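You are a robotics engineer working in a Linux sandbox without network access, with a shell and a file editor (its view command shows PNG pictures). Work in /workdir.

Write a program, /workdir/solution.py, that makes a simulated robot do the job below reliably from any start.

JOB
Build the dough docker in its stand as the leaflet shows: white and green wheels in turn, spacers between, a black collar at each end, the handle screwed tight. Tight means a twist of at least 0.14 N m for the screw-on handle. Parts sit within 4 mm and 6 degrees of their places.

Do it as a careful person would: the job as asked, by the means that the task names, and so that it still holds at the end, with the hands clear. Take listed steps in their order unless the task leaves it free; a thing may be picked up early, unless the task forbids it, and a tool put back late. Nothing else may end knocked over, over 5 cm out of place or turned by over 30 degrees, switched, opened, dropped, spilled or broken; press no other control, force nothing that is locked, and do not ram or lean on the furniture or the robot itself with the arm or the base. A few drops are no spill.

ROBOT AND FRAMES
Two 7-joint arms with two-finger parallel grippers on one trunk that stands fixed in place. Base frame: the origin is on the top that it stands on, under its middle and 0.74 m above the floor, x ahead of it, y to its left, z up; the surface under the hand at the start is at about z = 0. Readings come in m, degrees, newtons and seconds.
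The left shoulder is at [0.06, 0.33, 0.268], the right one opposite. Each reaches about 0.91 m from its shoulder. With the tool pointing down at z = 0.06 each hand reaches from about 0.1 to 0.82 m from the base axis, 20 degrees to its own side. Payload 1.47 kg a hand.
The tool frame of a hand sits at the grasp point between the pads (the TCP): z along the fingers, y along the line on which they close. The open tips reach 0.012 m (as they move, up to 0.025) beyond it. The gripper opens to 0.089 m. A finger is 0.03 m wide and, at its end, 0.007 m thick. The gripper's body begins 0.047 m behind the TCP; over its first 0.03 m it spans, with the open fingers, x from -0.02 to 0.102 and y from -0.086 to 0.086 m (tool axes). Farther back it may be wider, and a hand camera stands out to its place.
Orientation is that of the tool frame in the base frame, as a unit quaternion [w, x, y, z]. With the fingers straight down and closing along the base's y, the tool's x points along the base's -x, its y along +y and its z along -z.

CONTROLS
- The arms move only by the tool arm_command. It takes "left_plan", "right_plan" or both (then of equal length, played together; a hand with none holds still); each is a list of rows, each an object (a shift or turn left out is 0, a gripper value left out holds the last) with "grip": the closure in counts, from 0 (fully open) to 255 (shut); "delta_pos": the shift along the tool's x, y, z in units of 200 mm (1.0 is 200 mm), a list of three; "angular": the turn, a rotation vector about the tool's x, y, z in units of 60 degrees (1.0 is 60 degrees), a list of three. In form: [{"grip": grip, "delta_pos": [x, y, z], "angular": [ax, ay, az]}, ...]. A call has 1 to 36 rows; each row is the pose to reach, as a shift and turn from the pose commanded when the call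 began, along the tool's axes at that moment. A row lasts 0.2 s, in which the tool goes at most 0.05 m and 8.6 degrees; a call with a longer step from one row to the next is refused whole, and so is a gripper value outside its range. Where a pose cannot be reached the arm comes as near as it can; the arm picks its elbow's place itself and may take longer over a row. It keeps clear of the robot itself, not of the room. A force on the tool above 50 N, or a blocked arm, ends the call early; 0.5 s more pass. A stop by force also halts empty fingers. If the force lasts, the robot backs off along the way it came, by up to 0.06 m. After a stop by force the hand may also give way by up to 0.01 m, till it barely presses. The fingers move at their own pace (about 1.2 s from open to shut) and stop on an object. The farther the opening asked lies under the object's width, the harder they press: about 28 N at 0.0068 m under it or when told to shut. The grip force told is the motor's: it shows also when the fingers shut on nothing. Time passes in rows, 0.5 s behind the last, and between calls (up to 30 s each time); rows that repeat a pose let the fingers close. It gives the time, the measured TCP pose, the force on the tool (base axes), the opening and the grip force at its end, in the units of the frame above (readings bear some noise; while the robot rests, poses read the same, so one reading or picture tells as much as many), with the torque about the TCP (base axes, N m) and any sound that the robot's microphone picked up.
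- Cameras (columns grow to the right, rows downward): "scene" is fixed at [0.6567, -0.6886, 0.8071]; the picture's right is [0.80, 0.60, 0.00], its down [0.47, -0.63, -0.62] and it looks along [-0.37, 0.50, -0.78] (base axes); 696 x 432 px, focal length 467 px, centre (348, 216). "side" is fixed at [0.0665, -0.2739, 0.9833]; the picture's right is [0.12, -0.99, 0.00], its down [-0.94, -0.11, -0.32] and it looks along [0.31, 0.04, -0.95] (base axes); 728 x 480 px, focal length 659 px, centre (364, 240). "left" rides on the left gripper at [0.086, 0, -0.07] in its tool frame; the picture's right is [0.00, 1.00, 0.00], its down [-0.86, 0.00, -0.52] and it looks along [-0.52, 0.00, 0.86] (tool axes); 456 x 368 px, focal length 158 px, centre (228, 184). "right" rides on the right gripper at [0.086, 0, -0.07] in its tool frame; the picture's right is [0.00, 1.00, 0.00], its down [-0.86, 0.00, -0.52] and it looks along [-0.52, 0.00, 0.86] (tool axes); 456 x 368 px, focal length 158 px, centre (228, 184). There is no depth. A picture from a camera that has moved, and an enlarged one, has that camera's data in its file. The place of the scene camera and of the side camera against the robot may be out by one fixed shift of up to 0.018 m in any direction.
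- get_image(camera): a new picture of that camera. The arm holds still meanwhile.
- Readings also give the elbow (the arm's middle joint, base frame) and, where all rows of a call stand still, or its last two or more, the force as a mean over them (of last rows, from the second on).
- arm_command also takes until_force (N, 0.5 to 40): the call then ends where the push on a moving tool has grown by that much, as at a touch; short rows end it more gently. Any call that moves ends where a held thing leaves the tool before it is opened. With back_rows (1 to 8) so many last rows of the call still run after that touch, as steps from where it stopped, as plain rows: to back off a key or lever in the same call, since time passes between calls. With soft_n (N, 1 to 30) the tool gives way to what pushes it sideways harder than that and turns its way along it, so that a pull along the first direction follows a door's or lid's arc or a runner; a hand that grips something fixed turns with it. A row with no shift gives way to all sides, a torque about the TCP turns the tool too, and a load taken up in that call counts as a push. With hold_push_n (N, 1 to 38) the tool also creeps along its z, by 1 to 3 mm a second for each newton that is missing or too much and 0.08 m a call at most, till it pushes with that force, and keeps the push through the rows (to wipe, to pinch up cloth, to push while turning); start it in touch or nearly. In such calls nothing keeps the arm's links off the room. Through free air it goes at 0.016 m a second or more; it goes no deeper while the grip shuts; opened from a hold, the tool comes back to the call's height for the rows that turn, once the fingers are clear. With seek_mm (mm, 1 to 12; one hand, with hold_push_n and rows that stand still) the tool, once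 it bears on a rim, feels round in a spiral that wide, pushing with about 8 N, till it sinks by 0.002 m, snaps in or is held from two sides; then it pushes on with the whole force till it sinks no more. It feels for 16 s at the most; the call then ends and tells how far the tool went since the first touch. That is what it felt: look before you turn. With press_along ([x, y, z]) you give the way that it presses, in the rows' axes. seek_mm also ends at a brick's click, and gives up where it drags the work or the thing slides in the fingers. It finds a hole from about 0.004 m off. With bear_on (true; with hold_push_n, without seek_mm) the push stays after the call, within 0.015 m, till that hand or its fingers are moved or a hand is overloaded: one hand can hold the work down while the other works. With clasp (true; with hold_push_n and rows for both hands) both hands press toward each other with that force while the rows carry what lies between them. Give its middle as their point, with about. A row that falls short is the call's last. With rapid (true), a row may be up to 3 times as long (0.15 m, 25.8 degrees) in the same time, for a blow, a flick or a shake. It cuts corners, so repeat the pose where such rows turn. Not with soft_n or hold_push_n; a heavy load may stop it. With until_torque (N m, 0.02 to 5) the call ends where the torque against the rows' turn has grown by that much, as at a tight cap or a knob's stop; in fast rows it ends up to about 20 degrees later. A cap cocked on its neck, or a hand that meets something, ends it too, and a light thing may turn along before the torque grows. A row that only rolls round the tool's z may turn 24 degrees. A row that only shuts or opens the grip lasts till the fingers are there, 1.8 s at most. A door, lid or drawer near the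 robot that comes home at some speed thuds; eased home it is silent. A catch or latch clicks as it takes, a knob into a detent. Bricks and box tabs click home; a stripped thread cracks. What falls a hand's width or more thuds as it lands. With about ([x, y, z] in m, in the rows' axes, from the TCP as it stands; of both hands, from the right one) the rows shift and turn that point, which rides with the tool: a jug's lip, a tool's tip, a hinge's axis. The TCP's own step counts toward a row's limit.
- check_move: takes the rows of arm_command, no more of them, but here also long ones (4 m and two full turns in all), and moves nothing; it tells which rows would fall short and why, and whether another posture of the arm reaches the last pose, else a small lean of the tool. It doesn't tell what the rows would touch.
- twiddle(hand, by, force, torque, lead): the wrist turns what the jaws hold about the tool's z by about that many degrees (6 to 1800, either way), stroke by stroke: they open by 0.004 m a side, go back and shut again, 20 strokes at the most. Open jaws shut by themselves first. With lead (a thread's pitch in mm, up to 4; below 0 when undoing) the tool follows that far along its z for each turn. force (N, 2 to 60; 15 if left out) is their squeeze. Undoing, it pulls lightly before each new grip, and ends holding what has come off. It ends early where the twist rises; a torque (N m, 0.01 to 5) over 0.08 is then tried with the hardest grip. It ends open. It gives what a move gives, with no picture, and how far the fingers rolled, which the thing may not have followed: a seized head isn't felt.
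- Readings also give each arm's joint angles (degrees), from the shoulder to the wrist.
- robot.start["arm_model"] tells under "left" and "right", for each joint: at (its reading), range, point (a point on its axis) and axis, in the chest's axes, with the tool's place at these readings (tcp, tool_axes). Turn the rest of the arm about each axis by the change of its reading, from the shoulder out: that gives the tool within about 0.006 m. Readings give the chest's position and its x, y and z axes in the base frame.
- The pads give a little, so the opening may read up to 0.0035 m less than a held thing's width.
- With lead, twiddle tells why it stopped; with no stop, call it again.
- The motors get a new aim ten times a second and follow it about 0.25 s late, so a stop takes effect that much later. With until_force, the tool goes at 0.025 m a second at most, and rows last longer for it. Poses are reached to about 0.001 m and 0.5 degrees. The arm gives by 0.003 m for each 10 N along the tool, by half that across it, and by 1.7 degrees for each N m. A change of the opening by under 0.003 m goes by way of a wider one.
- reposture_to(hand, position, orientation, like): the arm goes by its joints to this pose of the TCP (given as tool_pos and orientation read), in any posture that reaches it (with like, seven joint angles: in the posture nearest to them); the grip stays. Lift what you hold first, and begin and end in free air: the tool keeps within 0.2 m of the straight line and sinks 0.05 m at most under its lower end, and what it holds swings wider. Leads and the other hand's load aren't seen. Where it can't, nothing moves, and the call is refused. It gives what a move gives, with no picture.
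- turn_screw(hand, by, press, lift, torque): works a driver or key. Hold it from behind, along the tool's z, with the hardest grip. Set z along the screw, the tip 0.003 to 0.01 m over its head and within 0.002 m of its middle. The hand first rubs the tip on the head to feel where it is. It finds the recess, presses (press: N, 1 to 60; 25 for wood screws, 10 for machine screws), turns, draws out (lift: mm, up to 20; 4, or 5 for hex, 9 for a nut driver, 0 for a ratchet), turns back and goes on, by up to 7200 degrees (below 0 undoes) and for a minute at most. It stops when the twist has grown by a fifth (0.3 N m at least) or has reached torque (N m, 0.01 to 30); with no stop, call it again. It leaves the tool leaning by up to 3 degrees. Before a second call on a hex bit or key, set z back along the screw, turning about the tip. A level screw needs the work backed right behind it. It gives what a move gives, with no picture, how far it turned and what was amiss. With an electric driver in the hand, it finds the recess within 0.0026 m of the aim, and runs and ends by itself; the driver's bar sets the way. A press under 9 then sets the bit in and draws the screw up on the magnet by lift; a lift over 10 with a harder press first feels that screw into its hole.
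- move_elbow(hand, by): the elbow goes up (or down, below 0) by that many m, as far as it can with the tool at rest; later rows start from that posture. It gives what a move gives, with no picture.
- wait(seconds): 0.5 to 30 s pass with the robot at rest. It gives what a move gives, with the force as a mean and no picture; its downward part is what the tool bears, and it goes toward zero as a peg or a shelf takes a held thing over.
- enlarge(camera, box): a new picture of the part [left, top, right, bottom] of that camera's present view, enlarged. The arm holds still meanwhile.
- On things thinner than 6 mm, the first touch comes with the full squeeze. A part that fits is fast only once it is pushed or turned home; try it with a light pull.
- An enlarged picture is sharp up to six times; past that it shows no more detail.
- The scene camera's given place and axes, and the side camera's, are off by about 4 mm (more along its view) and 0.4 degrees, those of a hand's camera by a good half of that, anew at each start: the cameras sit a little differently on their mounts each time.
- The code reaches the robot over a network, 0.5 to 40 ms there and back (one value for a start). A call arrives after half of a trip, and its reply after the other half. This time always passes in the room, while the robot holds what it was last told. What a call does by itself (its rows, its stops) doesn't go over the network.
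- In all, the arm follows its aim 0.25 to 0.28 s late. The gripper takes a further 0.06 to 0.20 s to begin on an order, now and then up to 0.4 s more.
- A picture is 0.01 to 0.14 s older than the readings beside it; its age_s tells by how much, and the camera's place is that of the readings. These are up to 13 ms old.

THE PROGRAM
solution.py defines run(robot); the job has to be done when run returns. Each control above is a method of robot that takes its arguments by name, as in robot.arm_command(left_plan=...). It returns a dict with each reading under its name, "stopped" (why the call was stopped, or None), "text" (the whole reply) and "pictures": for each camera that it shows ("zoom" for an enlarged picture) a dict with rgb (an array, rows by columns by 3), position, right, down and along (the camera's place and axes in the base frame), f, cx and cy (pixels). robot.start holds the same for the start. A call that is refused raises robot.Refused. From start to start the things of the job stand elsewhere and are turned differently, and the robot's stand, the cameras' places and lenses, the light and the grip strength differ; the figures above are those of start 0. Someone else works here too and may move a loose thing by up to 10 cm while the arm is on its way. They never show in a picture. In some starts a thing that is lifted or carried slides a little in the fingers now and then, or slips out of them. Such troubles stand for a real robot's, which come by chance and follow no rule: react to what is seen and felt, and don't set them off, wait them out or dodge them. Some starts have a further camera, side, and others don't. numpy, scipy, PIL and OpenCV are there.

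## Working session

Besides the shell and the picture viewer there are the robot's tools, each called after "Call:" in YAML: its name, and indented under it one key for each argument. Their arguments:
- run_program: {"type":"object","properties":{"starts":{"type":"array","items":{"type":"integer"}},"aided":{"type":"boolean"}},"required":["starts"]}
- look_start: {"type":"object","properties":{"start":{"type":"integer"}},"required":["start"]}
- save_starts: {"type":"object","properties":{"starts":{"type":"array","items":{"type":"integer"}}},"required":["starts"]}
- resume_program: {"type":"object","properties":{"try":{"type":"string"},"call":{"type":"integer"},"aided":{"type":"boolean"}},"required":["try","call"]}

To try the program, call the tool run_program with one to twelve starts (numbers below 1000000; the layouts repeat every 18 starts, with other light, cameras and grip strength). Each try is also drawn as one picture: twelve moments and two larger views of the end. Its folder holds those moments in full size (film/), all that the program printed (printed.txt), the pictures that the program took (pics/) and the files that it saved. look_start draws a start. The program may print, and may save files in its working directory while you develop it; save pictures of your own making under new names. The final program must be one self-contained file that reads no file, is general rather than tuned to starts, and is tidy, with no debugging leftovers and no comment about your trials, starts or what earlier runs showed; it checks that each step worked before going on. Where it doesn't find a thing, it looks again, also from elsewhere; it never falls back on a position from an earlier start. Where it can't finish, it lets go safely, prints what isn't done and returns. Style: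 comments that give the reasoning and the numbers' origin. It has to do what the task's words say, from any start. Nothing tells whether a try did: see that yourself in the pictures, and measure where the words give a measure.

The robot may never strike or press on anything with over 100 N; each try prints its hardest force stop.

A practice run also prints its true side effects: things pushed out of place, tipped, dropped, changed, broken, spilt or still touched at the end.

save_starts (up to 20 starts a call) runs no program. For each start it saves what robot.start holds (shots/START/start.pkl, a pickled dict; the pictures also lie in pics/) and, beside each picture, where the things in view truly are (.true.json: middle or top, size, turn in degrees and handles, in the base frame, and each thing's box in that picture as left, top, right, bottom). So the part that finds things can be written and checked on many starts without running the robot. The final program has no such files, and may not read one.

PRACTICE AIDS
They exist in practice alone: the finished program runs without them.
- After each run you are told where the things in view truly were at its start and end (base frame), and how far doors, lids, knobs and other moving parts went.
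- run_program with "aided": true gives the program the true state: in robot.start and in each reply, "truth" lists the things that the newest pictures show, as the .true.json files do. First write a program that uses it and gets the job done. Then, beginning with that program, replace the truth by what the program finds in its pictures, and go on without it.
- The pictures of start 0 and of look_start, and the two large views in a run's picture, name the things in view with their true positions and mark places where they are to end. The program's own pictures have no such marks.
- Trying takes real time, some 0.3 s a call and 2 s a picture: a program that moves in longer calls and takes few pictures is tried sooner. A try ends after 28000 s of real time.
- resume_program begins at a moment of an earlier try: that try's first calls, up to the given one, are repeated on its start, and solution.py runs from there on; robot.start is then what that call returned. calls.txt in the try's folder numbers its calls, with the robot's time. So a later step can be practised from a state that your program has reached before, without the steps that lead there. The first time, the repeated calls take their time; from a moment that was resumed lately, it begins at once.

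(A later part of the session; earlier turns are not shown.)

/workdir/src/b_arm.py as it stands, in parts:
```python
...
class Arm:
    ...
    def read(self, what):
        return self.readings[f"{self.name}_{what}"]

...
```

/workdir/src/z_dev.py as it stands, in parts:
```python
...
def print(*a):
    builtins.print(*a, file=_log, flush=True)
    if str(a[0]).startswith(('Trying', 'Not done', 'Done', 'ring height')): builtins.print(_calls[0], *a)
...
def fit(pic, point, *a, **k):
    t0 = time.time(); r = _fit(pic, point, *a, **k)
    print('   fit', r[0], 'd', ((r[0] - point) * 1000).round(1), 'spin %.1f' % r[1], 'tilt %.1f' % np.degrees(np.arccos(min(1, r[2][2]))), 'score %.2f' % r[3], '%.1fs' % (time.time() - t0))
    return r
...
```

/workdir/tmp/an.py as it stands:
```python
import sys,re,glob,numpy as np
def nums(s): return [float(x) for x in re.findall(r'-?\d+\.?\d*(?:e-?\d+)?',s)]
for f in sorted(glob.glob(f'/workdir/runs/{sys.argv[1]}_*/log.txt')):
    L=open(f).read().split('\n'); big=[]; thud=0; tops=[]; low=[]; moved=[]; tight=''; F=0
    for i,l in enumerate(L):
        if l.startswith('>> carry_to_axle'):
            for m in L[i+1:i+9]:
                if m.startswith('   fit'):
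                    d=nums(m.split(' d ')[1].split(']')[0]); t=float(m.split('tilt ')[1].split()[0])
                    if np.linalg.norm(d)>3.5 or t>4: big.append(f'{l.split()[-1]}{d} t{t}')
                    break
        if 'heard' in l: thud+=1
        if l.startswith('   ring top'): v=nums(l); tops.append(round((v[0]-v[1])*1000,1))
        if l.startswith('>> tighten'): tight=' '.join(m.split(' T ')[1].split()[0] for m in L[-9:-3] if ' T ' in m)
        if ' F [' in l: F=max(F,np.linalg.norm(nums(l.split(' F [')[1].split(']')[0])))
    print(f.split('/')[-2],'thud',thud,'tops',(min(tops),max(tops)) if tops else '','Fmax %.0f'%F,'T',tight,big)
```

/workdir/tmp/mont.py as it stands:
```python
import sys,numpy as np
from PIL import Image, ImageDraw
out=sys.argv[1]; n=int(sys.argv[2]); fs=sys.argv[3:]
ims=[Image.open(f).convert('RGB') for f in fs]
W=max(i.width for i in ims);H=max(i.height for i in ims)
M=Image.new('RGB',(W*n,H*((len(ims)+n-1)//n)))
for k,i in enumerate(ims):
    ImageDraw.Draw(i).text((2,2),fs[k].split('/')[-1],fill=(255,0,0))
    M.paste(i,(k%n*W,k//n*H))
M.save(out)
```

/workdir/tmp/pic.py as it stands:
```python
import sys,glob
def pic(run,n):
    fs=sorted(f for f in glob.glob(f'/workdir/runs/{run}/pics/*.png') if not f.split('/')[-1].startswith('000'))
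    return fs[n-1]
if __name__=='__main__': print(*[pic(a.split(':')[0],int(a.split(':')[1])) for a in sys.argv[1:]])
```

Call:
run_program:
  starts: [130,131,142,143,144,145,148,149,151,152]

```text
start 130: the program ran to its end; ended at 459 s after 356 calls; force stops 0; side effects: none; picture: runs/020_start130/film.png
truly, at the start (base frame, m): end collar middle [0.178, -0.365, 0.025], turned -83.0 degrees; fine pin wheel middle [0.377, 0.171, 0.025], turned -100.0 degrees; spacer middle [0.171, -0.307, 0.025], turned -69.0 degrees; coarse pin wheel middle [0.32, -0.198, 0.025], turned -62.0 degrees; spacer middle [0.165, -0.25, 0.025], turned -55.0 degrees; fine pin wheel middle [0.351, 0.088, 0.025], turned -72.0 degrees; spacer middle [0.158, -0.192, 0.025], turned -41.0 degrees; coarse pin wheel middle [0.243, -0.295, 0.025], turned -34.0 degrees; spacer middle [0.225, 0.222, 0.025], turned -51.0 degrees; fine pin wheel middle [0.294, 0.197, 0.025], turned -44.0 degrees; spacer middle [0.208, 0.167, 0.025], turned -37.0 degrees; coarse pin wheel middle [0.233, -0.208, 0.025], turned -6.0 degrees; spacer middle [0.19, 0.112, 0.025], turned -23.0 degrees; fine pin wheel middle [0.268, 0.114, 0.025], turned -16.0 degrees; end collar middle [0.242, 0.278, 0.025], turned -9.0 degrees; screw-on handle middle [0.33, -0.285, 0.058], turned -83.0 degrees
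truly, at the end (base frame, m): end collar middle [0.23, -0.05, 0.085], turned -103.0 degrees; fine pin wheel middle [0.375, 0.171, 0.025], turned -100.0 degrees; spacer middle [0.171, -0.307, 0.025], turned -69.0 degrees; coarse pin wheel middle [0.23, -0.05, 0.151], turned -55.0 degrees; spacer middle [0.23, -0.05, 0.142], turned 37.0 degrees; fine pin wheel middle [0.23, -0.05, 0.132], turned -67.0 degrees; spacer middle [0.23, -0.051, 0.104], turned 84.0 degrees; coarse pin wheel middle [0.23, -0.05, 0.189], turned 18.0 degrees; spacer middle [0.23, -0.05, 0.179], turned -53.0 degrees; fine pin wheel middle [0.23, -0.05, 0.17], turned -50.0 degrees; spacer middle [0.23, -0.05, 0.161], turned -42.0 degrees; coarse pin wheel middle [0.23, -0.05, 0.114], turned 19.0 degrees; spacer middle [0.23, -0.05, 0.123], turned -19.0 degrees; fine pin wheel middle [0.23, -0.05, 0.095], turned -5.0 degrees; end collar middle [0.241, 0.278, 0.025], turned -9.0 degrees; screw-on handle middle [0.33, -0.285, 0.058], turned -83.0 degrees
241 Trying again: the spacer is out of reach.
289 Trying again: the spacer is out of reach.
293 Trying again: the spacer is out of reach.
297 Trying again: the spacer is out of reach.
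301 Trying again: the spacer is out of reach.
321 Trying again: the arm finds no way to where it has to go.
323 Trying again: the arm finds no way to where it has to go.
330 Trying again: the spacer is out of reach.
334 Trying again: the spacer is out of reach.
340 Trying again: the arm finds no way to where it has to go.
342 Trying again: the arm finds no way to where it has to go.
342 Not done: the spacer could not be fitted. Still to be fitted: spacer, white, collar, handle.

start 131: the program ran to its end; ended at 596 s after 454 calls; force stops 0; side effects: none; picture: runs/020_start131/film.png
truly, at the start (base frame, m): end collar middle [0.399, -0.554, 0.025], turned -39.0 degrees; fine pin wheel middle [0.207, -0.002, 0.025], turned -35.0 degrees; spacer middle [0.354, -0.518, 0.025], turned -25.0 degrees; coarse pin wheel middle [0.383, -0.336, 0.025], turned -18.0 degrees; spacer middle [0.309, -0.482, 0.025], turned -11.0 degrees; fine pin wheel middle [0.272, -0.06, 0.025], turned -7.0 degrees; spacer middle [0.263, -0.445, 0.025], turned 3.0 degrees; coarse pin wheel middle [0.396, -0.459, 0.025], turned 10.0 degrees; spacer middle [0.097, -0.117, 0.025], turned 14.0 degrees; fine pin wheel middle [0.149, -0.066, 0.025], turned 21.0 degrees; spacer middle [0.14, -0.156, 0.025], turned 28.0 degrees; coarse pin wheel middle [0.328, -0.404, 0.025], turned 38.0 degrees; spacer middle [0.182, -0.195, 0.025], turned 42.0 degrees; fine pin wheel middle [0.213, -0.124, 0.025], turned 49.0 degrees; end collar middle [0.054, -0.078, 0.025], turned 56.0 degrees; screw-on handle middle [0.451, -0.391, 0.058], turned -39.0 degrees
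truly, at the end (base frame, m): end collar middle [0.339, -0.226, 0.218], turned -39.0 degrees; fine pin wheel middle [0.339, -0.226, 0.208], turned -50.0 degrees; spacer middle [0.339, -0.226, 0.198], turned -34.0 degrees; coarse pin wheel middle [0.339, -0.227, 0.114], turned 32.0 degrees; spacer middle [0.34, -0.227, 0.161], turned -3.0 degrees; fine pin wheel middle [0.339, -0.227, 0.132], turned -28.0 degrees; spacer middle [0.339, -0.227, 0.142], turned 3.0 degrees; coarse pin wheel middle [0.34, -0.226, 0.189], turned 22.0 degrees; spacer middle [0.34, -0.226, 0.179], turned 19.0 degrees; fine pin wheel middle [0.34, -0.226, 0.17], turned 15.0 degrees; spacer middle [0.339, -0.227, 0.123], turned 62.0 degrees; coarse pin wheel middle [0.34, -0.227, 0.151], turned 55.0 degrees; spacer middle [0.339, -0.226, 0.104], turned 95.0 degrees; fine pin wheel middle [0.339, -0.227, 0.095], turned 36.0 degrees; screw-on handle middle [0.339, -0.226, 0.264], turned 17.0 degrees; docker axle middle [0.339, -0.226, 0.122], turned -48.0 degrees

start 142: the program ran to its end; ended at 593 s after 430 calls; force stops 0; side effects: none; picture: runs/020_start142/film.png
truly, at the start (base frame, m): end collar middle [0.441, -0.549, 0.025], turned -27.0 degrees; fine pin wheel middle [0.235, -0.02, 0.025], turned -37.0 degrees; spacer middle [0.389, -0.523, 0.025], turned -13.0 degrees; coarse pin wheel middle [0.38, -0.339, 0.025], turned -6.0 degrees; spacer middle [0.337, -0.497, 0.025], turned 1.0 degrees; fine pin wheel middle [0.297, -0.081, 0.025], turned -9.0 degrees; spacer middle [0.286, -0.471, 0.025], turned 15.0 degrees; coarse pin wheel middle [0.419, -0.456, 0.025], turned 22.0 degrees; spacer middle [0.121, -0.133, 0.025], turned 12.0 degrees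; fine pin wheel middle [0.174, -0.083, 0.025], turned 19.0 degrees; spacer middle [0.162, -0.173, 0.025], turned 26.0 degrees; coarse pin wheel middle [0.341, -0.417, 0.025], turned 50.0 degrees; spacer middle [0.204, -0.213, 0.025], turned 40.0 degrees; fine pin wheel middle [0.237, -0.143, 0.025], turned 47.0 degrees; end collar middle [0.079, -0.092, 0.025], turned 54.0 degrees; screw-on handle middle [0.458, -0.378, 0.058], turned -27.0 degrees
truly, at the end (base frame, m): end collar middle [0.34, -0.226, 0.218], turned -27.0 degrees; fine pin wheel middle [0.339, -0.226, 0.208], turned -50.0 degrees; spacer middle [0.339, -0.226, 0.198], turned -14.0 degrees; coarse pin wheel middle [0.339, -0.227, 0.114], turned -17.0 degrees; spacer middle [0.34, -0.226, 0.179], turned 7.0 degrees; fine pin wheel middle [0.339, -0.226, 0.132], turned -28.0 degrees; spacer middle [0.339, -0.226, 0.161], turned 6.0 degrees; coarse pin wheel middle [0.339, -0.227, 0.189], turned 22.0 degrees; spacer middle [0.339, -0.226, 0.142], turned -35.0 degrees; fine pin wheel middle [0.339, -0.227, 0.17], turned 16.0 degrees; spacer middle [0.339, -0.226, 0.123], turned 72.0 degrees; coarse pin wheel middle [0.34, -0.226, 0.151], turned 57.0 degrees; spacer middle [0.339, -0.227, 0.104], turned 90.0 degrees; fine pin wheel middle [0.339, -0.226, 0.095], turned 46.0 degrees; end collar middle [0.339, -0.226, 0.085], turned 57.0 degrees; screw-on handle middle [0.339, -0.226, 0.264], turned 17.0 degrees
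166 Trying again: the spacer did not go on the axle.

start 143: the program ran to its end; ended at 582 s after 441 calls; force stops 0; side effects: none; picture: runs/020_start143/film.png
truly, at the start (base frame, m): end collar middle [0.174, -0.02, 0.025], turned -81.0 degrees; fine pin wheel middle [0.369, 0.495, 0.025], turned -89.0 degrees; spacer middle [0.165, 0.037, 0.025], turned -67.0 degrees; coarse pin wheel middle [0.309, 0.152, 0.025], turned -60.0 degrees; spacer middle [0.156, 0.094, 0.025], turned -53.0 degrees; fine pin wheel middle [0.36, 0.409, 0.025], turned -61.0 degrees; spacer middle [0.147, 0.152, 0.025], turned -39.0 degrees; coarse pin wheel middle [0.237, 0.052, 0.025], turned -32.0 degrees; spacer middle [0.21, 0.516, 0.025], turned -40.0 degrees; fine pin wheel middle [0.282, 0.504, 0.025], turned -33.0 degrees; spacer middle [0.204, 0.458, 0.025], turned -26.0 degrees; coarse pin wheel middle [0.223, 0.138, 0.025], turned -4.0 degrees; spacer middle [0.198, 0.401, 0.025], turned -12.0 degrees; fine pin wheel middle [0.273, 0.418, 0.025], turned -5.0 degrees; end collar middle [0.216, 0.574, 0.025], turned 2.0 degrees; screw-on handle middle [0.323, 0.066, 0.058], turned -81.0 degrees
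truly, at the end (base frame, m): end collar middle [0.33, 0.25, 0.085], turned -89.0 degrees; fine pin wheel middle [0.33, 0.25, 0.208], turned -92.0 degrees; spacer middle [0.33, 0.25, 0.179], turned -90.0 degrees; coarse pin wheel middle [0.331, 0.25, 0.114], turned -130.0 degrees; spacer middle [0.33, 0.25, 0.142], turned -60.0 degrees; fine pin wheel middle [0.33, 0.25, 0.095], turned -72.0 degrees; spacer middle [0.33, 0.25, 0.123], turned -71.0 degrees; coarse pin wheel middle [0.33, 0.25, 0.189], turned -22.0 degrees; spacer middle [0.33, 0.25, 0.198], turned -42.0 degrees; fine pin wheel middle [0.33, 0.25, 0.17], turned -20.0 degrees; spacer middle [0.33, 0.25, 0.161], turned -4.0 degrees; coarse pin wheel middle [0.33, 0.25, 0.151], turned 18.0 degrees; spacer middle [0.33, 0.25, 0.104], turned -7.0 degrees; fine pin wheel middle [0.33, 0.25, 0.132], turned -26.0 degrees; end collar middle [0.33, 0.25, 0.218], turned 2.0 degrees; screw-on handle middle [0.33, 0.25, 0.264], turned -109.0 degrees

start 144: the program ran to its end; ended at 552 s after 447 calls; force stops 0; side effects: none; picture: runs/020_start144/film.png
truly, at the start (base frame, m): end collar middle [0.545, -0.443, 0.025], turned -28.0 degrees; fine pin wheel middle [0.283, -0.027, 0.025], turned -52.0 degrees; spacer middle [0.494, -0.416, 0.025], turned -14.0 degrees; coarse pin wheel middle [0.488, -0.232, 0.025], turned -7.0 degrees; spacer middle [0.442, -0.389, 0.025], turned 0.0 degrees; fine pin wheel middle [0.328, -0.102, 0.025], turned -24.0 degrees; spacer middle [0.391, -0.362, 0.025], turned 14.0 degrees; coarse pin wheel middle [0.524, -0.349, 0.025], turned 21.0 degrees; spacer middle [0.144, -0.105, 0.025], turned -3.0 degrees; fine pin wheel middle [0.208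, -0.071, 0.025], turned 4.0 degrees; spacer middle [0.173, -0.155, 0.025], turned 11.0 degrees; coarse pin wheel middle [0.447, -0.309, 0.025], turned 49.0 degrees; spacer middle [0.203, -0.205, 0.025], turned 25.0 degrees; fine pin wheel middle [0.253, -0.146, 0.025], turned 32.0 degrees; end collar middle [0.114, -0.055, 0.025], turned 39.0 degrees; screw-on handle middle [0.565, -0.272, 0.058], turned -28.0 degrees
truly, at the end (base frame, m): end collar middle [0.34, -0.226, 0.218], turned -29.0 degrees; fine pin wheel middle [0.339, -0.226, 0.208], turned -53.0 degrees; spacer middle [0.34, -0.226, 0.198], turned -10.0 degrees; coarse pin wheel middle [0.34, -0.226, 0.151], turned -44.0 degrees; spacer middle [0.34, -0.226, 0.161], turned -1.0 degrees; fine pin wheel middle [0.34, -0.226, 0.132], turned -24.0 degrees; spacer middle [0.34, -0.226, 0.123], turned 41.0 degrees; coarse pin wheel middle [0.34, -0.226, 0.189], turned 24.0 degrees; spacer middle [0.339, -0.226, 0.179], turned -4.0 degrees; fine pin wheel middle [0.34, -0.226, 0.17], turned -3.0 degrees; spacer middle [0.339, -0.226, 0.142], turned 11.0 degrees; coarse pin wheel middle [0.34, -0.226, 0.114], turned 57.0 degrees; spacer middle [0.34, -0.227, 0.104], turned 71.0 degrees; fine pin wheel middle [0.34, -0.227, 0.095], turned 38.0 degrees; end collar middle [0.34, -0.226, 0.085], turned 47.0 degrees; screw-on handle middle [0.294, -0.386, 0.012], turned -172.0 degrees
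382 Trying again: the handle is not seen on the axle.
389 Trying again: the handle is not seen on the axle.
396 Trying again: the handle is not seen on the axle.
403 Trying again: the handle is not seen on the axle.
410 Trying again: the handle is not seen on the axle.
417 Trying again: the handle is not seen on the axle.
424 Trying again: the handle is not seen on the axle.
432 Trying again: the handle is not seen on the axle.
439 Trying again: the handle is not seen on the axle.
446 Trying again: the handle is not seen on the axle.
446 Not done: the handle could not be fitted. Still to be fitted: handle.

start 145: the program ran to its end; ended at 636 s after 462 calls; force stops 0; side effects: none; picture: runs/020_start145/film.png
truly, at the start (base frame, m): end collar middle [0.575, -0.439, 0.025], turned -18.0 degrees; fine pin wheel middle [0.279, -0.02, 0.025], turned -50.0 degrees; spacer middle [0.52, -0.421, 0.025], turned -4.0 degrees; coarse pin wheel middle [0.481, -0.241, 0.025], turned 3.0 degrees; spacer middle [0.465, -0.404, 0.025], turned 10.0 degrees; fine pin wheel middle [0.326, -0.093, 0.025], turned -22.0 degrees; spacer middle [0.409, -0.386, 0.025], turned 24.0 degrees; coarse pin wheel middle [0.538, -0.351, 0.025], turned 31.0 degrees; spacer middle [0.142, -0.104, 0.025], turned -1.0 degrees; fine pin wheel middle [0.206, -0.068, 0.025], turned 6.0 degrees; spacer middle [0.174, -0.153, 0.025], turned 13.0 degrees; coarse pin wheel middle [0.455, -0.324, 0.025], turned 59.0 degrees; spacer middle [0.205, -0.201, 0.025], turned 27.0 degrees; fine pin wheel middle [0.253, -0.141, 0.025], turned 34.0 degrees; end collar middle [0.111, -0.055, 0.025], turned 41.0 degrees; screw-on handle middle [0.564, -0.268, 0.058], turned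 -18.0 degrees
truly, at the end (base frame, m): end collar middle [0.339, -0.226, 0.218], turned -26.0 degrees; fine pin wheel middle [0.339, -0.226, 0.208], turned -73.0 degrees; spacer middle [0.339, -0.226, 0.198], turned -2.0 degrees; coarse pin wheel middle [0.339, -0.226, 0.114], turned 20.0 degrees; spacer middle [0.339, -0.226, 0.161], turned -5.0 degrees; fine pin wheel middle [0.34, -0.226, 0.132], turned -29.0 degrees; spacer middle [0.339, -0.226, 0.123], turned 44.0 degrees; coarse pin wheel middle [0.339, -0.226, 0.189], turned -15.0 degrees; spacer middle [0.339, -0.226, 0.179], turned -40.0 degrees; fine pin wheel middle [0.339, -0.226, 0.17], turned -6.0 degrees; spacer middle [0.339, -0.226, 0.142], turned -2.0 degrees; coarse pin wheel middle [0.34, -0.226, 0.151], turned 56.0 degrees; spacer middle [0.339, -0.226, 0.104], turned 74.0 degrees; fine pin wheel middle [0.339, -0.226, 0.095], turned 46.0 degrees; end collar middle [0.34, -0.226, 0.085], turned 44.0 degrees; screw-on handle middle [0.339, -0.226, 0.264], turned 17.0 degrees
175 Trying again: the spacer did not go on the axle.
270 Trying again: the spacer did not go on the axle.

start 148: the program ran to its end; ended at 483 s after 374 calls; force stops 0; side effects: none; picture: runs/020_start148/film.png
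truly, at the start (base frame, m): end collar middle [0.178, -0.365, 0.025], turned -83.0 degrees; fine pin wheel middle [0.377, 0.171, 0.025], turned -100.0 degrees; spacer middle [0.171, -0.307, 0.025], turned -69.0 degrees; coarse pin wheel middle [0.32, -0.198, 0.025], turned -62.0 degrees; spacer middle [0.165, -0.25, 0.025], turned -55.0 degrees; fine pin wheel middle [0.351, 0.088, 0.025], turned -72.0 degrees; spacer middle [0.158, -0.192, 0.025], turned -41.0 degrees; coarse pin wheel middle [0.243, -0.295, 0.025], turned -34.0 degrees; spacer middle [0.225, 0.222, 0.025], turned -51.0 degrees; fine pin wheel middle [0.294, 0.197, 0.025], turned -44.0 degrees; spacer middle [0.208, 0.167, 0.025], turned -37.0 degrees; coarse pin wheel middle [0.233, -0.208, 0.025], turned -6.0 degrees; spacer middle [0.19, 0.112, 0.025], turned -23.0 degrees; fine pin wheel middle [0.268, 0.114, 0.025], turned -16.0 degrees; end collar middle [0.242, 0.278, 0.025], turned -9.0 degrees; screw-on handle middle [0.33, -0.285, 0.058], turned -83.0 degrees
truly, at the end (base frame, m): end collar middle [0.23, -0.05, 0.085], turned -50.0 degrees; fine pin wheel middle [0.378, 0.17, 0.025], turned -100.0 degrees; spacer middle [0.172, -0.306, 0.025], turned -69.0 degrees; coarse pin wheel middle [0.23, -0.05, 0.151], turned -54.0 degrees; spacer middle [0.23, -0.05, 0.161], turned 36.0 degrees; fine pin wheel middle [0.23, -0.05, 0.132], turned -68.0 degrees; spacer middle [0.23, -0.05, 0.104], turned 30.0 degrees; coarse pin wheel middle [0.23, -0.05, 0.189], turned 16.0 degrees; spacer middle [0.23, -0.05, 0.142], turned -79.0 degrees; fine pin wheel middle [0.23, -0.05, 0.17], turned -41.0 degrees; spacer middle [0.23, -0.05, 0.179], turned -33.0 degrees; coarse pin wheel middle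 [0.23, -0.05, 0.114], turned -19.0 degrees; spacer middle [0.23, -0.05, 0.123], turned -45.0 degrees; fine pin wheel middle [0.23, -0.05, 0.095], turned -2.0 degrees; end collar middle [0.243, 0.276, 0.025], turned -9.0 degrees; screw-on handle middle [0.33, -0.284, 0.058], turned -83.0 degrees
160 Trying again: the spacer is not in the hand.
166 Trying again: the spacer is out of reach.
170 Trying again: the spacer is out of reach.
304 Trying again: the spacer is out of reach.
308 Trying again: the spacer is out of reach.
312 Trying again: the spacer is out of reach.
316 Trying again: the spacer is out of reach.
336 Trying again: the arm finds no way to where it has to go.
338 Trying again: the arm finds no way to where it has to go.
347 Trying again: the hand met something on its way down to the spacer.
352 Trying again: the spacer is out of reach.
358 Trying again: the arm finds no way to where it has to go.
360 Trying again: the arm finds no way to where it has to go.
360 Not done: the spacer could not be fitted. Still to be fitted: spacer, white, collar, handle.

start 149: the program ran to its end; ended at 576 s after 433 calls; force stops 0; side effects: none; picture: runs/020_start149/film.png
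truly, at the start (base frame, m): end collar middle [0.399, -0.554, 0.025], turned -39.0 degrees; fine pin wheel middle [0.207, -0.001, 0.025], turned -35.0 degrees; spacer middle [0.354, -0.518, 0.025], turned -25.0 degrees; coarse pin wheel middle [0.383, -0.336, 0.025], turned -18.0 degrees; spacer middle [0.309, -0.482, 0.025], turned -11.0 degrees; fine pin wheel middle [0.272, -0.06, 0.025], turned -7.0 degrees; spacer middle [0.263, -0.445, 0.025], turned 3.0 degrees; coarse pin wheel middle [0.397, -0.458, 0.025], turned 10.0 degrees; spacer middle [0.097, -0.117, 0.025], turned 14.0 degrees; fine pin wheel middle [0.149, -0.066, 0.025], turned 21.0 degrees; spacer middle [0.14, -0.156, 0.025], turned 28.0 degrees; coarse pin wheel middle [0.329, -0.404, 0.025], turned 38.0 degrees; spacer middle [0.182, -0.195, 0.025], turned 42.0 degrees; fine pin wheel middle [0.213, -0.124, 0.025], turned 49.0 degrees; end collar middle [0.054, -0.078, 0.025], turned 56.0 degrees; screw-on handle middle [0.451, -0.391, 0.058], turned -39.0 degrees
truly, at the end (base frame, m): end collar middle [0.339, -0.226, 0.218], turned -39.0 degrees; fine pin wheel middle [0.339, -0.226, 0.208], turned -50.0 degrees; spacer middle [0.339, -0.226, 0.198], turned -24.0 degrees; coarse pin wheel middle [0.339, -0.226, 0.114], turned 23.0 degrees; spacer middle [0.339, -0.226, 0.161], turned 25.0 degrees; fine pin wheel middle [0.34, -0.226, 0.132], turned -3.0 degrees; spacer middle [0.34, -0.226, 0.142], turned -6.0 degrees; coarse pin wheel middle [0.339, -0.226, 0.189], turned 23.0 degrees; spacer middle [0.34, -0.226, 0.179], turned 24.0 degrees; fine pin wheel middle [0.34, -0.226, 0.17], turned 18.0 degrees; spacer middle [0.339, -0.226, 0.123], turned 18.0 degrees; coarse pin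 wheel middle [0.34, -0.226, 0.151], turned 57.0 degrees; spacer middle [0.339, -0.226, 0.104], turned 97.0 degrees; fine pin wheel middle [0.34, -0.226, 0.095], turned 43.0 degrees; end collar middle [0.34, -0.226, 0.085], turned -33.0 degrees; screw-on handle middle [0.339, -0.226, 0.264], turned 17.0 degrees

start 151: the program ran to its end; ended at 590 s after 428 calls; force stops 0; side effects: none; picture: runs/020_start151/film.png
truly, at the start (base frame, m): end collar middle [0.379, -0.559, 0.025], turned -41.0 degrees; fine pin wheel middle [0.235, -0.003, 0.025], turned -41.0 degrees; spacer middle [0.335, -0.521, 0.025], turned -27.0 degrees; coarse pin wheel middle [0.371, -0.341, 0.025], turned -20.0 degrees; spacer middle [0.292, -0.483, 0.025], turned -13.0 degrees; fine pin wheel middle [0.293, -0.067, 0.025], turned -13.0 degrees; spacer middle [0.248, -0.445, 0.025], turned 1.0 degrees; coarse pin wheel middle [0.38, -0.463, 0.025], turned 8.0 degrees; spacer middle [0.113, -0.107, 0.025], turned 8.0 degrees; fine pin wheel middle [0.17, -0.061, 0.025], turned 15.0 degrees; spacer middle [0.152, -0.15, 0.025], turned 22.0 degrees; coarse pin wheel middle [0.314, -0.407, 0.025], turned 36.0 degrees; spacer middle [0.191, -0.193, 0.025], turned 36.0 degrees; fine pin wheel middle [0.228, -0.126, 0.025], turned 43.0 degrees; end collar middle [0.074, -0.064, 0.025], turned 50.0 degrees; screw-on handle middle [0.437, -0.398, 0.058], turned -41.0 degrees
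truly, at the end (base frame, m): end collar middle [0.339, -0.226, 0.218], turned -43.0 degrees; fine pin wheel middle [0.339, -0.226, 0.208], turned -50.0 degrees; spacer middle [0.339, -0.226, 0.198], turned -30.0 degrees; coarse pin wheel middle [0.34, -0.226, 0.114], turned -18.0 degrees; spacer middle [0.339, -0.226, 0.179], turned -10.0 degrees; fine pin wheel middle [0.339, -0.226, 0.132], turned -5.0 degrees; spacer middle [0.34, -0.226, 0.142], turned -10.0 degrees; coarse pin wheel middle [0.339, -0.226, 0.189], turned 21.0 degrees; spacer middle [0.339, -0.226, 0.161], turned 7.0 degrees; fine pin wheel middle [0.339, -0.226, 0.17], turned 17.0 degrees; spacer middle [0.339, -0.226, 0.123], turned 52.0 degrees; coarse pin wheel middle [0.34, -0.226, 0.151], turned 57.0 degrees; spacer middle [0.339, -0.226, 0.104], turned 88.0 degrees; fine pin wheel middle [0.34, -0.226, 0.095], turned 39.0 degrees; end collar middle [0.34, -0.226, 0.085], turned -32.0 degrees; screw-on handle middle [0.34, -0.226, 0.264], turned 18.0 degrees

start 152: the program ran to its end; ended at 592 s after 446 calls; force stops 0; side effects: none; picture: runs/020_start152/film.png
truly, at the start (base frame, m): end collar middle [0.425, -0.542, 0.025], turned -54.0 degrees; fine pin wheel middle [0.157, -0.054, 0.025], turned -13.0 degrees; spacer middle [0.391, -0.495, 0.025], turned -40.0 degrees; coarse pin wheel middle [0.466, -0.327, 0.025], turned -33.0 degrees; spacer middle [0.357, -0.449, 0.025], turned -26.0 degrees; fine pin wheel middle [0.239, -0.083, 0.025], turned 15.0 degrees; spacer middle [0.323, -0.402, 0.025], turned -12.0 degrees; coarse pin wheel middle [0.448, -0.449, 0.025], turned -5.0 degrees; spacer middle [0.1, -0.204, 0.025], turned 36.0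 degrees; fine pin wheel middle [0.128, -0.136, 0.025], turned 43.0 degrees; spacer middle [0.155, -0.223, 0.025], turned 50.0 degrees; coarse pin wheel middle [0.396, -0.379, 0.025], turned 23.0 degrees; spacer middle [0.21, -0.243, 0.025], turned 64.0 degrees; fine pin wheel middle [0.21, -0.165, 0.025], turned 71.0 degrees; end collar middle [0.046, -0.184, 0.025], turned 78.0 degrees; screw-on handle middle [0.518, -0.398, 0.058], turned -54.0 degrees
truly, at the end (base frame, m): end collar middle [0.34, -0.226, 0.218], turned -51.0 degrees; fine pin wheel middle [0.34, -0.226, 0.208], turned -8.0 degrees; spacer middle [0.34, -0.226, 0.198], turned -30.0 degrees; coarse pin wheel middle [0.339, -0.226, 0.114], turned -12.0 degrees; spacer middle [0.34, -0.226, 0.161], turned -12.0 degrees; fine pin wheel middle [0.34, -0.226, 0.132], turned 20.0 degrees; spacer middle [0.34, -0.226, 0.123], turned -12.0 degrees; coarse pin wheel middle [0.34, -0.226, 0.189], turned -16.0 degrees; spacer middle [0.34, -0.226, 0.179], turned 81.0 degrees; fine pin wheel middle [0.34, -0.226, 0.17], turned 85.0 degrees; spacer middle [0.339, -0.226, 0.142], turned 109.0 degrees; coarse pin wheel middle [0.34, -0.226, 0.151], turned 21.0 degrees; spacer middle [0.34, -0.227, 0.104], turned 125.0 degrees; fine pin wheel middle [0.34, -0.226, 0.095], turned 74.0 degrees; end collar middle [0.339, -0.226, 0.085], turned 82.0 degrees; screw-on handle middle [0.34, -0.226, 0.264], turned -73.0 degrees
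```

```bash
cd /workdir; n=$(grep -n ">> start_thread" runs/020_start144/log.txt | head -1 | cut -d: -f1); sed -n "$((n-16)),$((n+32))p" runs/020_start144/log.txt | cut -c1-220
```

```text
   stock h0.78
   fit [ 0.5666 -0.273   0.095 ] d [2.6 3.  0. ] spin 63.4 tilt 0.0 score 0.41 0.3s
>> plan handle
   plan right [ 0.5666 -0.273   0.075 ] roll 237 lean 0
359 reposture r 447.0 [0.5663, -0.2737, 0.3201] F [-0.7, 0.6, 0.1] T 0.01 w 0.0417 [7.0, 5.9, -0.8, 94.7, 0.2, 79.3, -57.2] 
360 check_move every row is in reach
361 arm_comma r 448.6 [0.5655, -0.2738, 0.1358] F [-0.1, 0.1, 1.0] T 0.0 w 0.0417  
362 arm_comma r 449.6 [0.5668, -0.2728, 0.1245] F [0.2, -0.3, 1.0] T 0.01 w 0.0417  
363 enlarge right pic#69
   fit [ 0.5661 -0.2729  0.095 ] d [-0.5  0.1  0. ] spin 62.8 tilt 0.0 score 0.58 0.4s
   fit [ 0.564  -0.2757  0.087 ] d [-0.6 -1.8  0. ] spin 61.8 tilt 0.0 score 0.38 0.3s
   fit [ 0.5607 -0.2802  0.075 ] d [-0.9 -5.   0. ] spin 59.8 tilt 0.0 score 0.37 0.1s
364 arm_comma r 452.5 [0.5656, -0.2729, 0.0747] F [-0.1, -0.4, -0.3] T 0.0 w 0.0417  
365 arm_comma r 453.8 [0.5656, -0.2729, 0.0747] F [0.4, -0.8, 0.6] T -0.01 w 0.0241  
366 arm_comma r 454.9 [0.5669, -0.2727, 0.0991] F [0.0, 0.4, -0.7] T -0.04 w 0.0241  
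367 arm_comma r 456.9 [0.5655, -0.2711, 0.3197] F [0.4, 0.2, 0.0] T -0.03 w 0.0241  
>> start_thread right handle
>> enter right handle 0.01
>> carry_to_axle right handle
368 reposture r 458.7 [0.3394, -0.2264, 0.3202] F [0.3, -0.1, 0.0] T -0.01 w 0.0241 [19.5, -35.5, 0.6, 133.4, 0.3, 82.2, -0.4] 
369 enlarge right pic#70
   fit [ 0.3387 -0.2275  0.3382] d [-1.1 -0.8 -2.3] spin -179.4 tilt 0.0 score 0.55 0.9s
370 arm_comma r 460.3 [0.3396, -0.2254, 0.3024] F [-0.5, 0.0, -0.4] T 0.0 w 0.0241  
371 arm_comma r 461.1 [0.3415, -0.2251, 0.3001] F [-0.3, -0.1, -0.9] T 0.01 w 0.0241  
372 arm_comma r 462.7 [0.3428, -0.2249, 0.2931] F [0.1, -0.1, 0.3] T 0.01 w 0.0241  ["stopped in row 5 (right hand): the force on the tool changed by as much as was asked; the commanded pose now lies on the row's line, a
373 arm_comma r 465.6 [0.3408, -0.2285, 0.293] F [-1.2, 0.1, 0.5] T -0.03 w 0.0241  
374 arm_comma r 466.8 [0.3407, -0.2284, 0.2929] F [-0.1, -0.6, 0.5] T -0.01 w 0.0438  ['heard: thud, thud']
>> find_on_axle handle
375 arm_comma r 467.7 [0.3406, -0.23, 0.3581] F [0.7, -0.1, 0.3] T 0.03 w 0.0438  
376 enlarge right pic#71
   fit [ 0.3445 -0.2347  0.3045] d [ 4.4 -8.4  0. ] spin -74.2 tilt 0.0 score 0.25 0.3s
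   ring top 0.28989579350778993 expected 0.3045
377 reposture r 469.2 [0.34, -0.2263, 0.3587] F [0.6, -0.2, 0.1] T 0.02 w 0.0438 [18.8, -34.6, 1.0, 126.5, 0.6, 88.0, 59.2] 
378 enlarge right pic#72
   fit [ 0.3478 -0.2318  0.3045] d [ 7.7 -5.5  0. ] spin -31.2 tilt 0.0 score 0.23 0.3s
   ring top 0.2892094979749514 expected 0.3045
379 reposture r 472.7 [0.34, -0.2259, 0.3591] F [0.5, 0.6, 0.7] T -0.01 w 0.0438 [20.6, -34.4, -0.2, 126.3, -0.1, 88.1, -59.7] 
380 enlarge right pic#73
   fit [ 0.3372 -0.2169  0.3045] d [-2.9  9.5  0. ] spin 128.4 tilt 0.0 score 0.18 0.3s
   ring top 0.29035412336821037 expected 0.3045
381 reposture r 475.0 [0.3402, -0.2262, 0.3589] F [0.0, 0.1, -0.5] T -0.01 w 0.0438 [19.5, -34.4, 0.6, 126.3, 0.3, 88.1, -0.3] 
382 enlarge right pic#74
   fit [ 0.3504 -0.2208  0.3045] d [10.3  5.6  0. ] spin 22.9 tilt 0.0 score 0.22 0.4s
   ring top 0.28509991871942203 expected 0.3045
   on axle None
Trying again: the handle is not seen on the axle.
>> back_off
>> find_on_axle handle
383 enlarge right pic#75
```

```bash
cd /workdir; grep -n "plan \|check_move.*short\|TROUBLE pick\|>> park" runs/020_start130/log.txt | sed -n '14,200p' | cut -c1-210
```

```text
163:>> plan green
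164:   plan right [ 0.2353 -0.2057  0.0403] roll 175 lean 10
172:>> plan green
173:   plan right [ 0.2338 -0.2049  0.0403] roll 174 lean 10
208:>> plan spacer
209:   plan right [0.191  0.114  0.0419] roll 166 lean 0
216:>> plan spacer
217:   plan right [0.1882 0.113  0.0419] roll 166 lean 0
247:>> plan white
248:   plan right [0.348  0.09   0.0385] roll 184 lean 0
256:>> plan white
257:   plan right [0.3469 0.0894 0.0385] roll 176 lean 0
292:>> plan spacer
293:   plan right [ 0.1618 -0.2313  0.0439] roll 61 lean -40
300:>> plan spacer
301:   plan right [ 0.1595 -0.2327  0.0439] roll 61 lean -40
332:>> plan green
333:   plan right [ 0.318  -0.196   0.0385] roll 198 lean 0
341:>> plan green
342:   plan right [ 0.3176 -0.1961  0.0385] roll 199 lean 0
376:>> plan spacer
377:   plan right [0.205  0.168  0.0419] roll 166 lean 0
384:>> plan spacer
385:   plan right [0.2045 0.1692 0.0419] roll 166 lean 0
415:>> plan white
416:   plan right [0.29   0.198  0.0385] roll 159 lean 0
424:>> plan white
425:   plan right [0.2907 0.1986 0.0385] roll 148 lean 0
458:>> plan spacer
459:   plan right [ 0.1801 -0.3201  0.0439] roll 295 lean -40
466:>> plan spacer
467:   plan right [ 0.1779 -0.3209  0.0439] roll 296 lean -40
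468:241 check_move right hand would fall short: row 4 (row 4: the arm would meet the robot's body; short by 0.06 m and 0.0 degrees; no clear posture reaches the last pose from here)
469:!! TROUBLE pick the spacer is out of reach
473:>> plan spacer
474:   plan right [0.224  0.225  0.0419] roll 211 lean 0
481:>> plan spacer
482:   plan right [0.2222 0.2232 0.0419] roll 211 lean 0
516:>> plan green
517:   plan right [ 0.2385 -0.2798  0.0413] roll 89 lean -40
525:>> plan green
526:   plan right [ 0.2379 -0.2805  0.0413] roll 94 lean -40
560:>> plan spacer
561:   plan right [ 0.1801 -0.3221  0.0439] roll 296 lean -40
568:>> plan spacer
569:   plan right [ 0.1781 -0.3207  0.0439] roll 296 lean -40
570:289 check_move right hand would fall short: row 4 (row 4: the arm would meet the robot's body; short by 0.06 m and 0.0 degrees; no clear posture reaches the last pose from here)
571:!! TROUBLE pick the spacer is out of reach
575:>> plan spacer
576:   plan right [ 0.17   -0.2904  0.0439] roll 70 lean -40
583:>> plan spacer
584:   plan right [ 0.1705 -0.2898  0.0439] roll 70 lean -40
585:293 check_move right hand would fall short: row 4 (row 4: the arm would meet the robot's body; short by 0.06 m and 0.0 degrees; no clear posture reaches the last pose from here)
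586:!! TROUBLE pick the spacer is out of reach
590:>> plan spacer
591:   plan right [ 0.1705 -0.2898  0.0439] roll 70 lean -40
598:>> plan spacer
599:   plan right [ 0.1707 -0.2898  0.0439] roll 70 lean -40
600:297 check_move right hand would fall short: row 4 (row 4: the arm would meet the robot's body; short by 0.06 m and 0.0 degrees; no clear posture reaches the last pose from here)
601:!! TROUBLE pick the spacer is out of reach
605:>> plan spacer
606:   plan right [ 0.1789 -0.3202  0.0439] roll 295 lean -40
613:>> plan spacer
614:   plan right [ 0.1781 -0.3207  0.0439] roll 296 lean -40
615:301 check_move right hand would fall short: row 4 (row 4: the arm would meet the robot's body; short by 0.062 m and 0.0 degrees; no clear posture reaches the last pose from here)
616:!! TROUBLE pick the spacer is out of reach
620:>> plan spacer
621:   plan left [ 0.1781 -0.2926  0.0439] roll 139 lean -40
622:>> park right
652:321 check_move left hand would fall short: row 1, 2, 3, 4, 5 (row 1: the arm would meet the other arm; short by 0.015 m and 18.0 degrees; no clear posture reaches the last pose from here)
653:!! TROUBLE pick the arm finds no way to where it has to go
657:>> plan spacer
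658:   plan left [ 0.184  -0.2985  0.0439] roll 109 lean -40
659:>> park right
662:322 check_move left hand would fall short: row 1 (row 1: the arm would meet the other arm; short by 0.04 m and 0.0 degrees; no clear posture reaches the last pose from here; it does with the tool turned by 
664:323 check_move left hand would fall short: row 1, 2, 3, 4, 5, 6 (row 1: the arm would meet the other arm; short by 0.013 m and 16.0 degrees; no clear posture reaches the last pose from here)
665:!! TROUBLE pick the arm finds no way to where it has to go
669:>> plan spacer
670:   plan right [ 0.1781 -0.3207  0.0439] roll 296 lean -40
671:>> park left
681:>> plan spacer
682:   plan right [ 0.1781 -0.3207  0.0439] roll 296 lean -40
683:330 check_move right hand would fall short: row 4 (row 4: the arm would meet the robot's body; short by 0.062 m and 0.0 degrees; no clear posture reaches the last pose from here)
684:!! TROUBLE pick the spacer is out of reach
688:>> plan spacer
689:   plan right [ 0.17   -0.2903  0.0439] roll 70 lean -40
696:>> plan spacer
697:   plan right [ 0.1705 -0.2898  0.0439] roll 70 lean -40
698:334 check_move right hand would fall short: row 4 (row 4: the arm would meet the robot's body; short by 0.059 m and 0.0 degrees; no clear posture reaches the last pose from here)
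699:!! TROUBLE pick the spacer is out of reach
703:>> plan spacer
704:   plan left [ 0.1787 -0.2919  0.0439] roll 139 lean -40
705:>> park right
715:340 check_move left hand would fall short: row 2, 3, 4, 5 (row 2: the arm would meet the other arm; short by 0.038 m and 20.0 degrees; no clear posture reaches the last pose from here)
716:!! TROUBLE pick the arm finds no way to where it has to go
720:>> plan spacer
721:   plan left [ 0.1846 -0.2979  0.0439] roll 109 lean -40
722:>> park right
725:341 check_move left hand would fall short: row 2 (row 2: the arm would meet the other arm; short by 0.07 m and 0.0 degrees; no clear posture reaches the last pose from here; it does with the tool turned by 
727:342 check_move left hand would fall short: row 2, 3, 4, 5, 6 (row 2: the arm would meet the other arm; short by 0.026 m and 16.0 degrees; no clear posture reaches the last pose from here)
728:!! TROUBLE pick the arm finds no way to where it has to go
```

```bash
cd /workdir/tmp; cat > t34.py <<'E'
import glob,re,numpy as np
from an import nums
E
cat > t34.py <<'E'
import glob,re,numpy as np
def nums(s): return [float(x) for x in re.findall(r'-?\d+\.?\d*(?:e-?\d+)?',s)]
for f in sorted(glob.glob('/workdir/runs/0[12][0789]_*/log.txt')):
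    L=open(f).read().split('\n')
    for i,l in enumerate(L):
        if l.startswith('>> carry_to_axle') and 'handle' in l:
            blk=L[i+1:i+14]; fit=[m for m in blk if m.startswith('   fit')]
            st=[k for k,m in enumerate(blk) if 'stopped' in m]
            tip=[nums(m)[:2] for m in L if m.startswith('   tip')][0]
            if not fit: continue
            d=nums(fit[0].split(' d ')[1].split(']')[0]); sc=fit[0].split('tilt')[1][:16]
            if st:
                p=nums(blk[st[0]].split('[')[1].split(']')[0]); q=nums(blk[st[0]-1].split('[')[1].split(']')[0]); r=nums(blk[st[0]+1].split('[')[1].split(']')[0])
                print(f.split('/')[-2],'d',d,sc,'start',(np.array(q[:2])-tip).round(4)*1000,'stop',(np.array(p[:2])-tip).round(4)*1000,'z',p[2],r[2],'foot %.4f'%(p[2]+0.02+d[2]/1000-0.075))
            else: print(f.split('/')[-2],d,'no stop')
E
python3 t34.py; python3 mont.py a.png 3 $(python3 pic.py 020_start144:69 020_start144:70 020_start145:72)
```

```text
017_start106 d [0.5, 0.4, 2.3]  0.8 score 0.54  start [-2.  -0.7] stop [-1.6 -1.3] z 0.2865 0.2858 foot 0.2338
017_start107 d [-0.5, 0.1, 0.6]  0.8 score 0.58  start [0.3 1. ] stop [0.4 0.7] z 0.2897 0.2893 foot 0.2353
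017_start108 d [-0.5, 1.1, 0.0]  0.0 score 0.54  start [-0.2 -1. ] stop [0.5 0.1] z 0.2878 0.2875 foot 0.2328
017_start109 d [-0.4, -0.1, 0.0]  0.0 score 0.53  start [-0.5 -0.6] stop [ 0.  -0.4] z 0.2881 0.2879 foot 0.2331
017_start110 d [-0.2, 1.7, -4.2]  0.0 score 0.55  start [ 0.6 -1. ] stop [ 0.6 -1.3] z 0.291 0.2906 foot 0.2318
017_start111 d [-0.3, -0.7, 0.0]  0.0 score 0.52  start [-0.4  1.1] stop [-0.5  0.6] z 0.2884 0.288 foot 0.2334
018_start132 d [0.7, 0.3, 2.4]  0.0 score 0.53  start [-2.1  0.1] stop [-1.6 -0.4] z 0.2905 0.2906 foot 0.2379
018_start133 d [-0.3, -0.2, 0.0]  0.0 score 0.57  start [0.  0.1] stop [-0.3  0.3] z 0.2895 0.2892 foot 0.2345
018_start134 d [-0.7, 0.0, 1.7]  0.8 score 0.49  start [0.6 0.4] stop [0.8 0.4] z 0.2914 0.2911 foot 0.2381
018_start135 [-1.5, 1.1, -2.9] no stop
018_start136 d [-0.2, 1.4, -0.3]  0.0 score 0.51  start [ 0.8 -1.9] stop [ 0.8 -1.6] z 0.2894 0.2891 foot 0.2341
018_start137 d [-1.2, 1.1, -2.5]  0.0 score 0.54  start [0.1 0.9] stop [ 0.3 -0.1] z 0.2902 0.2899 foot 0.2327
018_start138 d [-2.1, -1.7, -2.8]  0.0 score 0.53  start [1.5 0.7] stop [2.3 0.9] z 0.29 0.2895 foot 0.2322
018_start139 d [-0.3, 0.4, 0.0]  0.0 score 0.51  start [ 0.8 -1.2] stop [ 0.2 -0.4] z 0.29 0.2897 foot 0.2350
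018_start140 d [-0.3, -0.7, -0.3]  0.0 score 0.54  start [-0.6  0.3] stop [-0.8  0.2] z 0.2881 0.2876 foot 0.2328
018_start141 d [-0.8, -0.3, 0.3]  0.0 score 0.56  start [0.8 0.4] stop [0.3 0. ] z 0.2908 0.2903 foot 0.2361
019_start146 d [-5.1, 2.7, -6.7]  10.0 score 0.44 start [ 2.1 -0.1] stop [0.  3.3] z 0.2931 0.2932 foot 0.2314
019_start147 d [-1.4, 0.4, -2.2]  0.0 score 0.53  start [ 1.2 -0.3] stop [ 0.6 -0.8] z 0.2883 0.2881 foot 0.2311
019_start150 d [-0.5, -0.8, 0.0]  0.0 score 0.52  start [0.  1.3] stop [0.1 0.4] z 0.2899 0.2896 foot 0.2349
020_start131 d [0.1, -0.8, 0.0]  0.0 score 0.52  start [0.2 1. ] stop [0.4 1.3] z 0.2899 0.2894 foot 0.2349
020_start142 d [-0.3, 0.5, 1.4]  0.8 score 0.56  start [ 0.4 -0.8] stop [ 0.5 -1.3] z 0.2892 0.2889 foot 0.2356
020_start143 [-2.1, 1.5, -5.6] no stop
020_start144 d [-1.1, -0.8, -2.3]  0.0 score 0.55  start [1.4 1.2] stop [2.7 1.4] z 0.2931 0.293 foot 0.2358
020_start145 d [-0.8, -0.4, 1.5]  0.8 score 0.57  start [-0.9 -0.2] stop [-0.8  0.4] z 0.2909 0.2906 foot 0.2374
020_start149 d [-2.4, -1.1, -3.0]  0.0 score 0.53  start [4.3 2.5] stop [4.9 1.6] z 0.2894 0.2891 foot 0.2314
020_start151 d [-0.7, 1.7, 2.5]  0.8 score 0.56  start [0. 0.] stop [-0.6  0. ] z 0.2884 0.2876 foot 0.2359
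020_start152 d [-1.3, -0.8, -0.6]  0.8 score 0.52  start [2.4 1. ] stop [3.2 2.1] z 0.2887 0.2885 foot 0.2331
```

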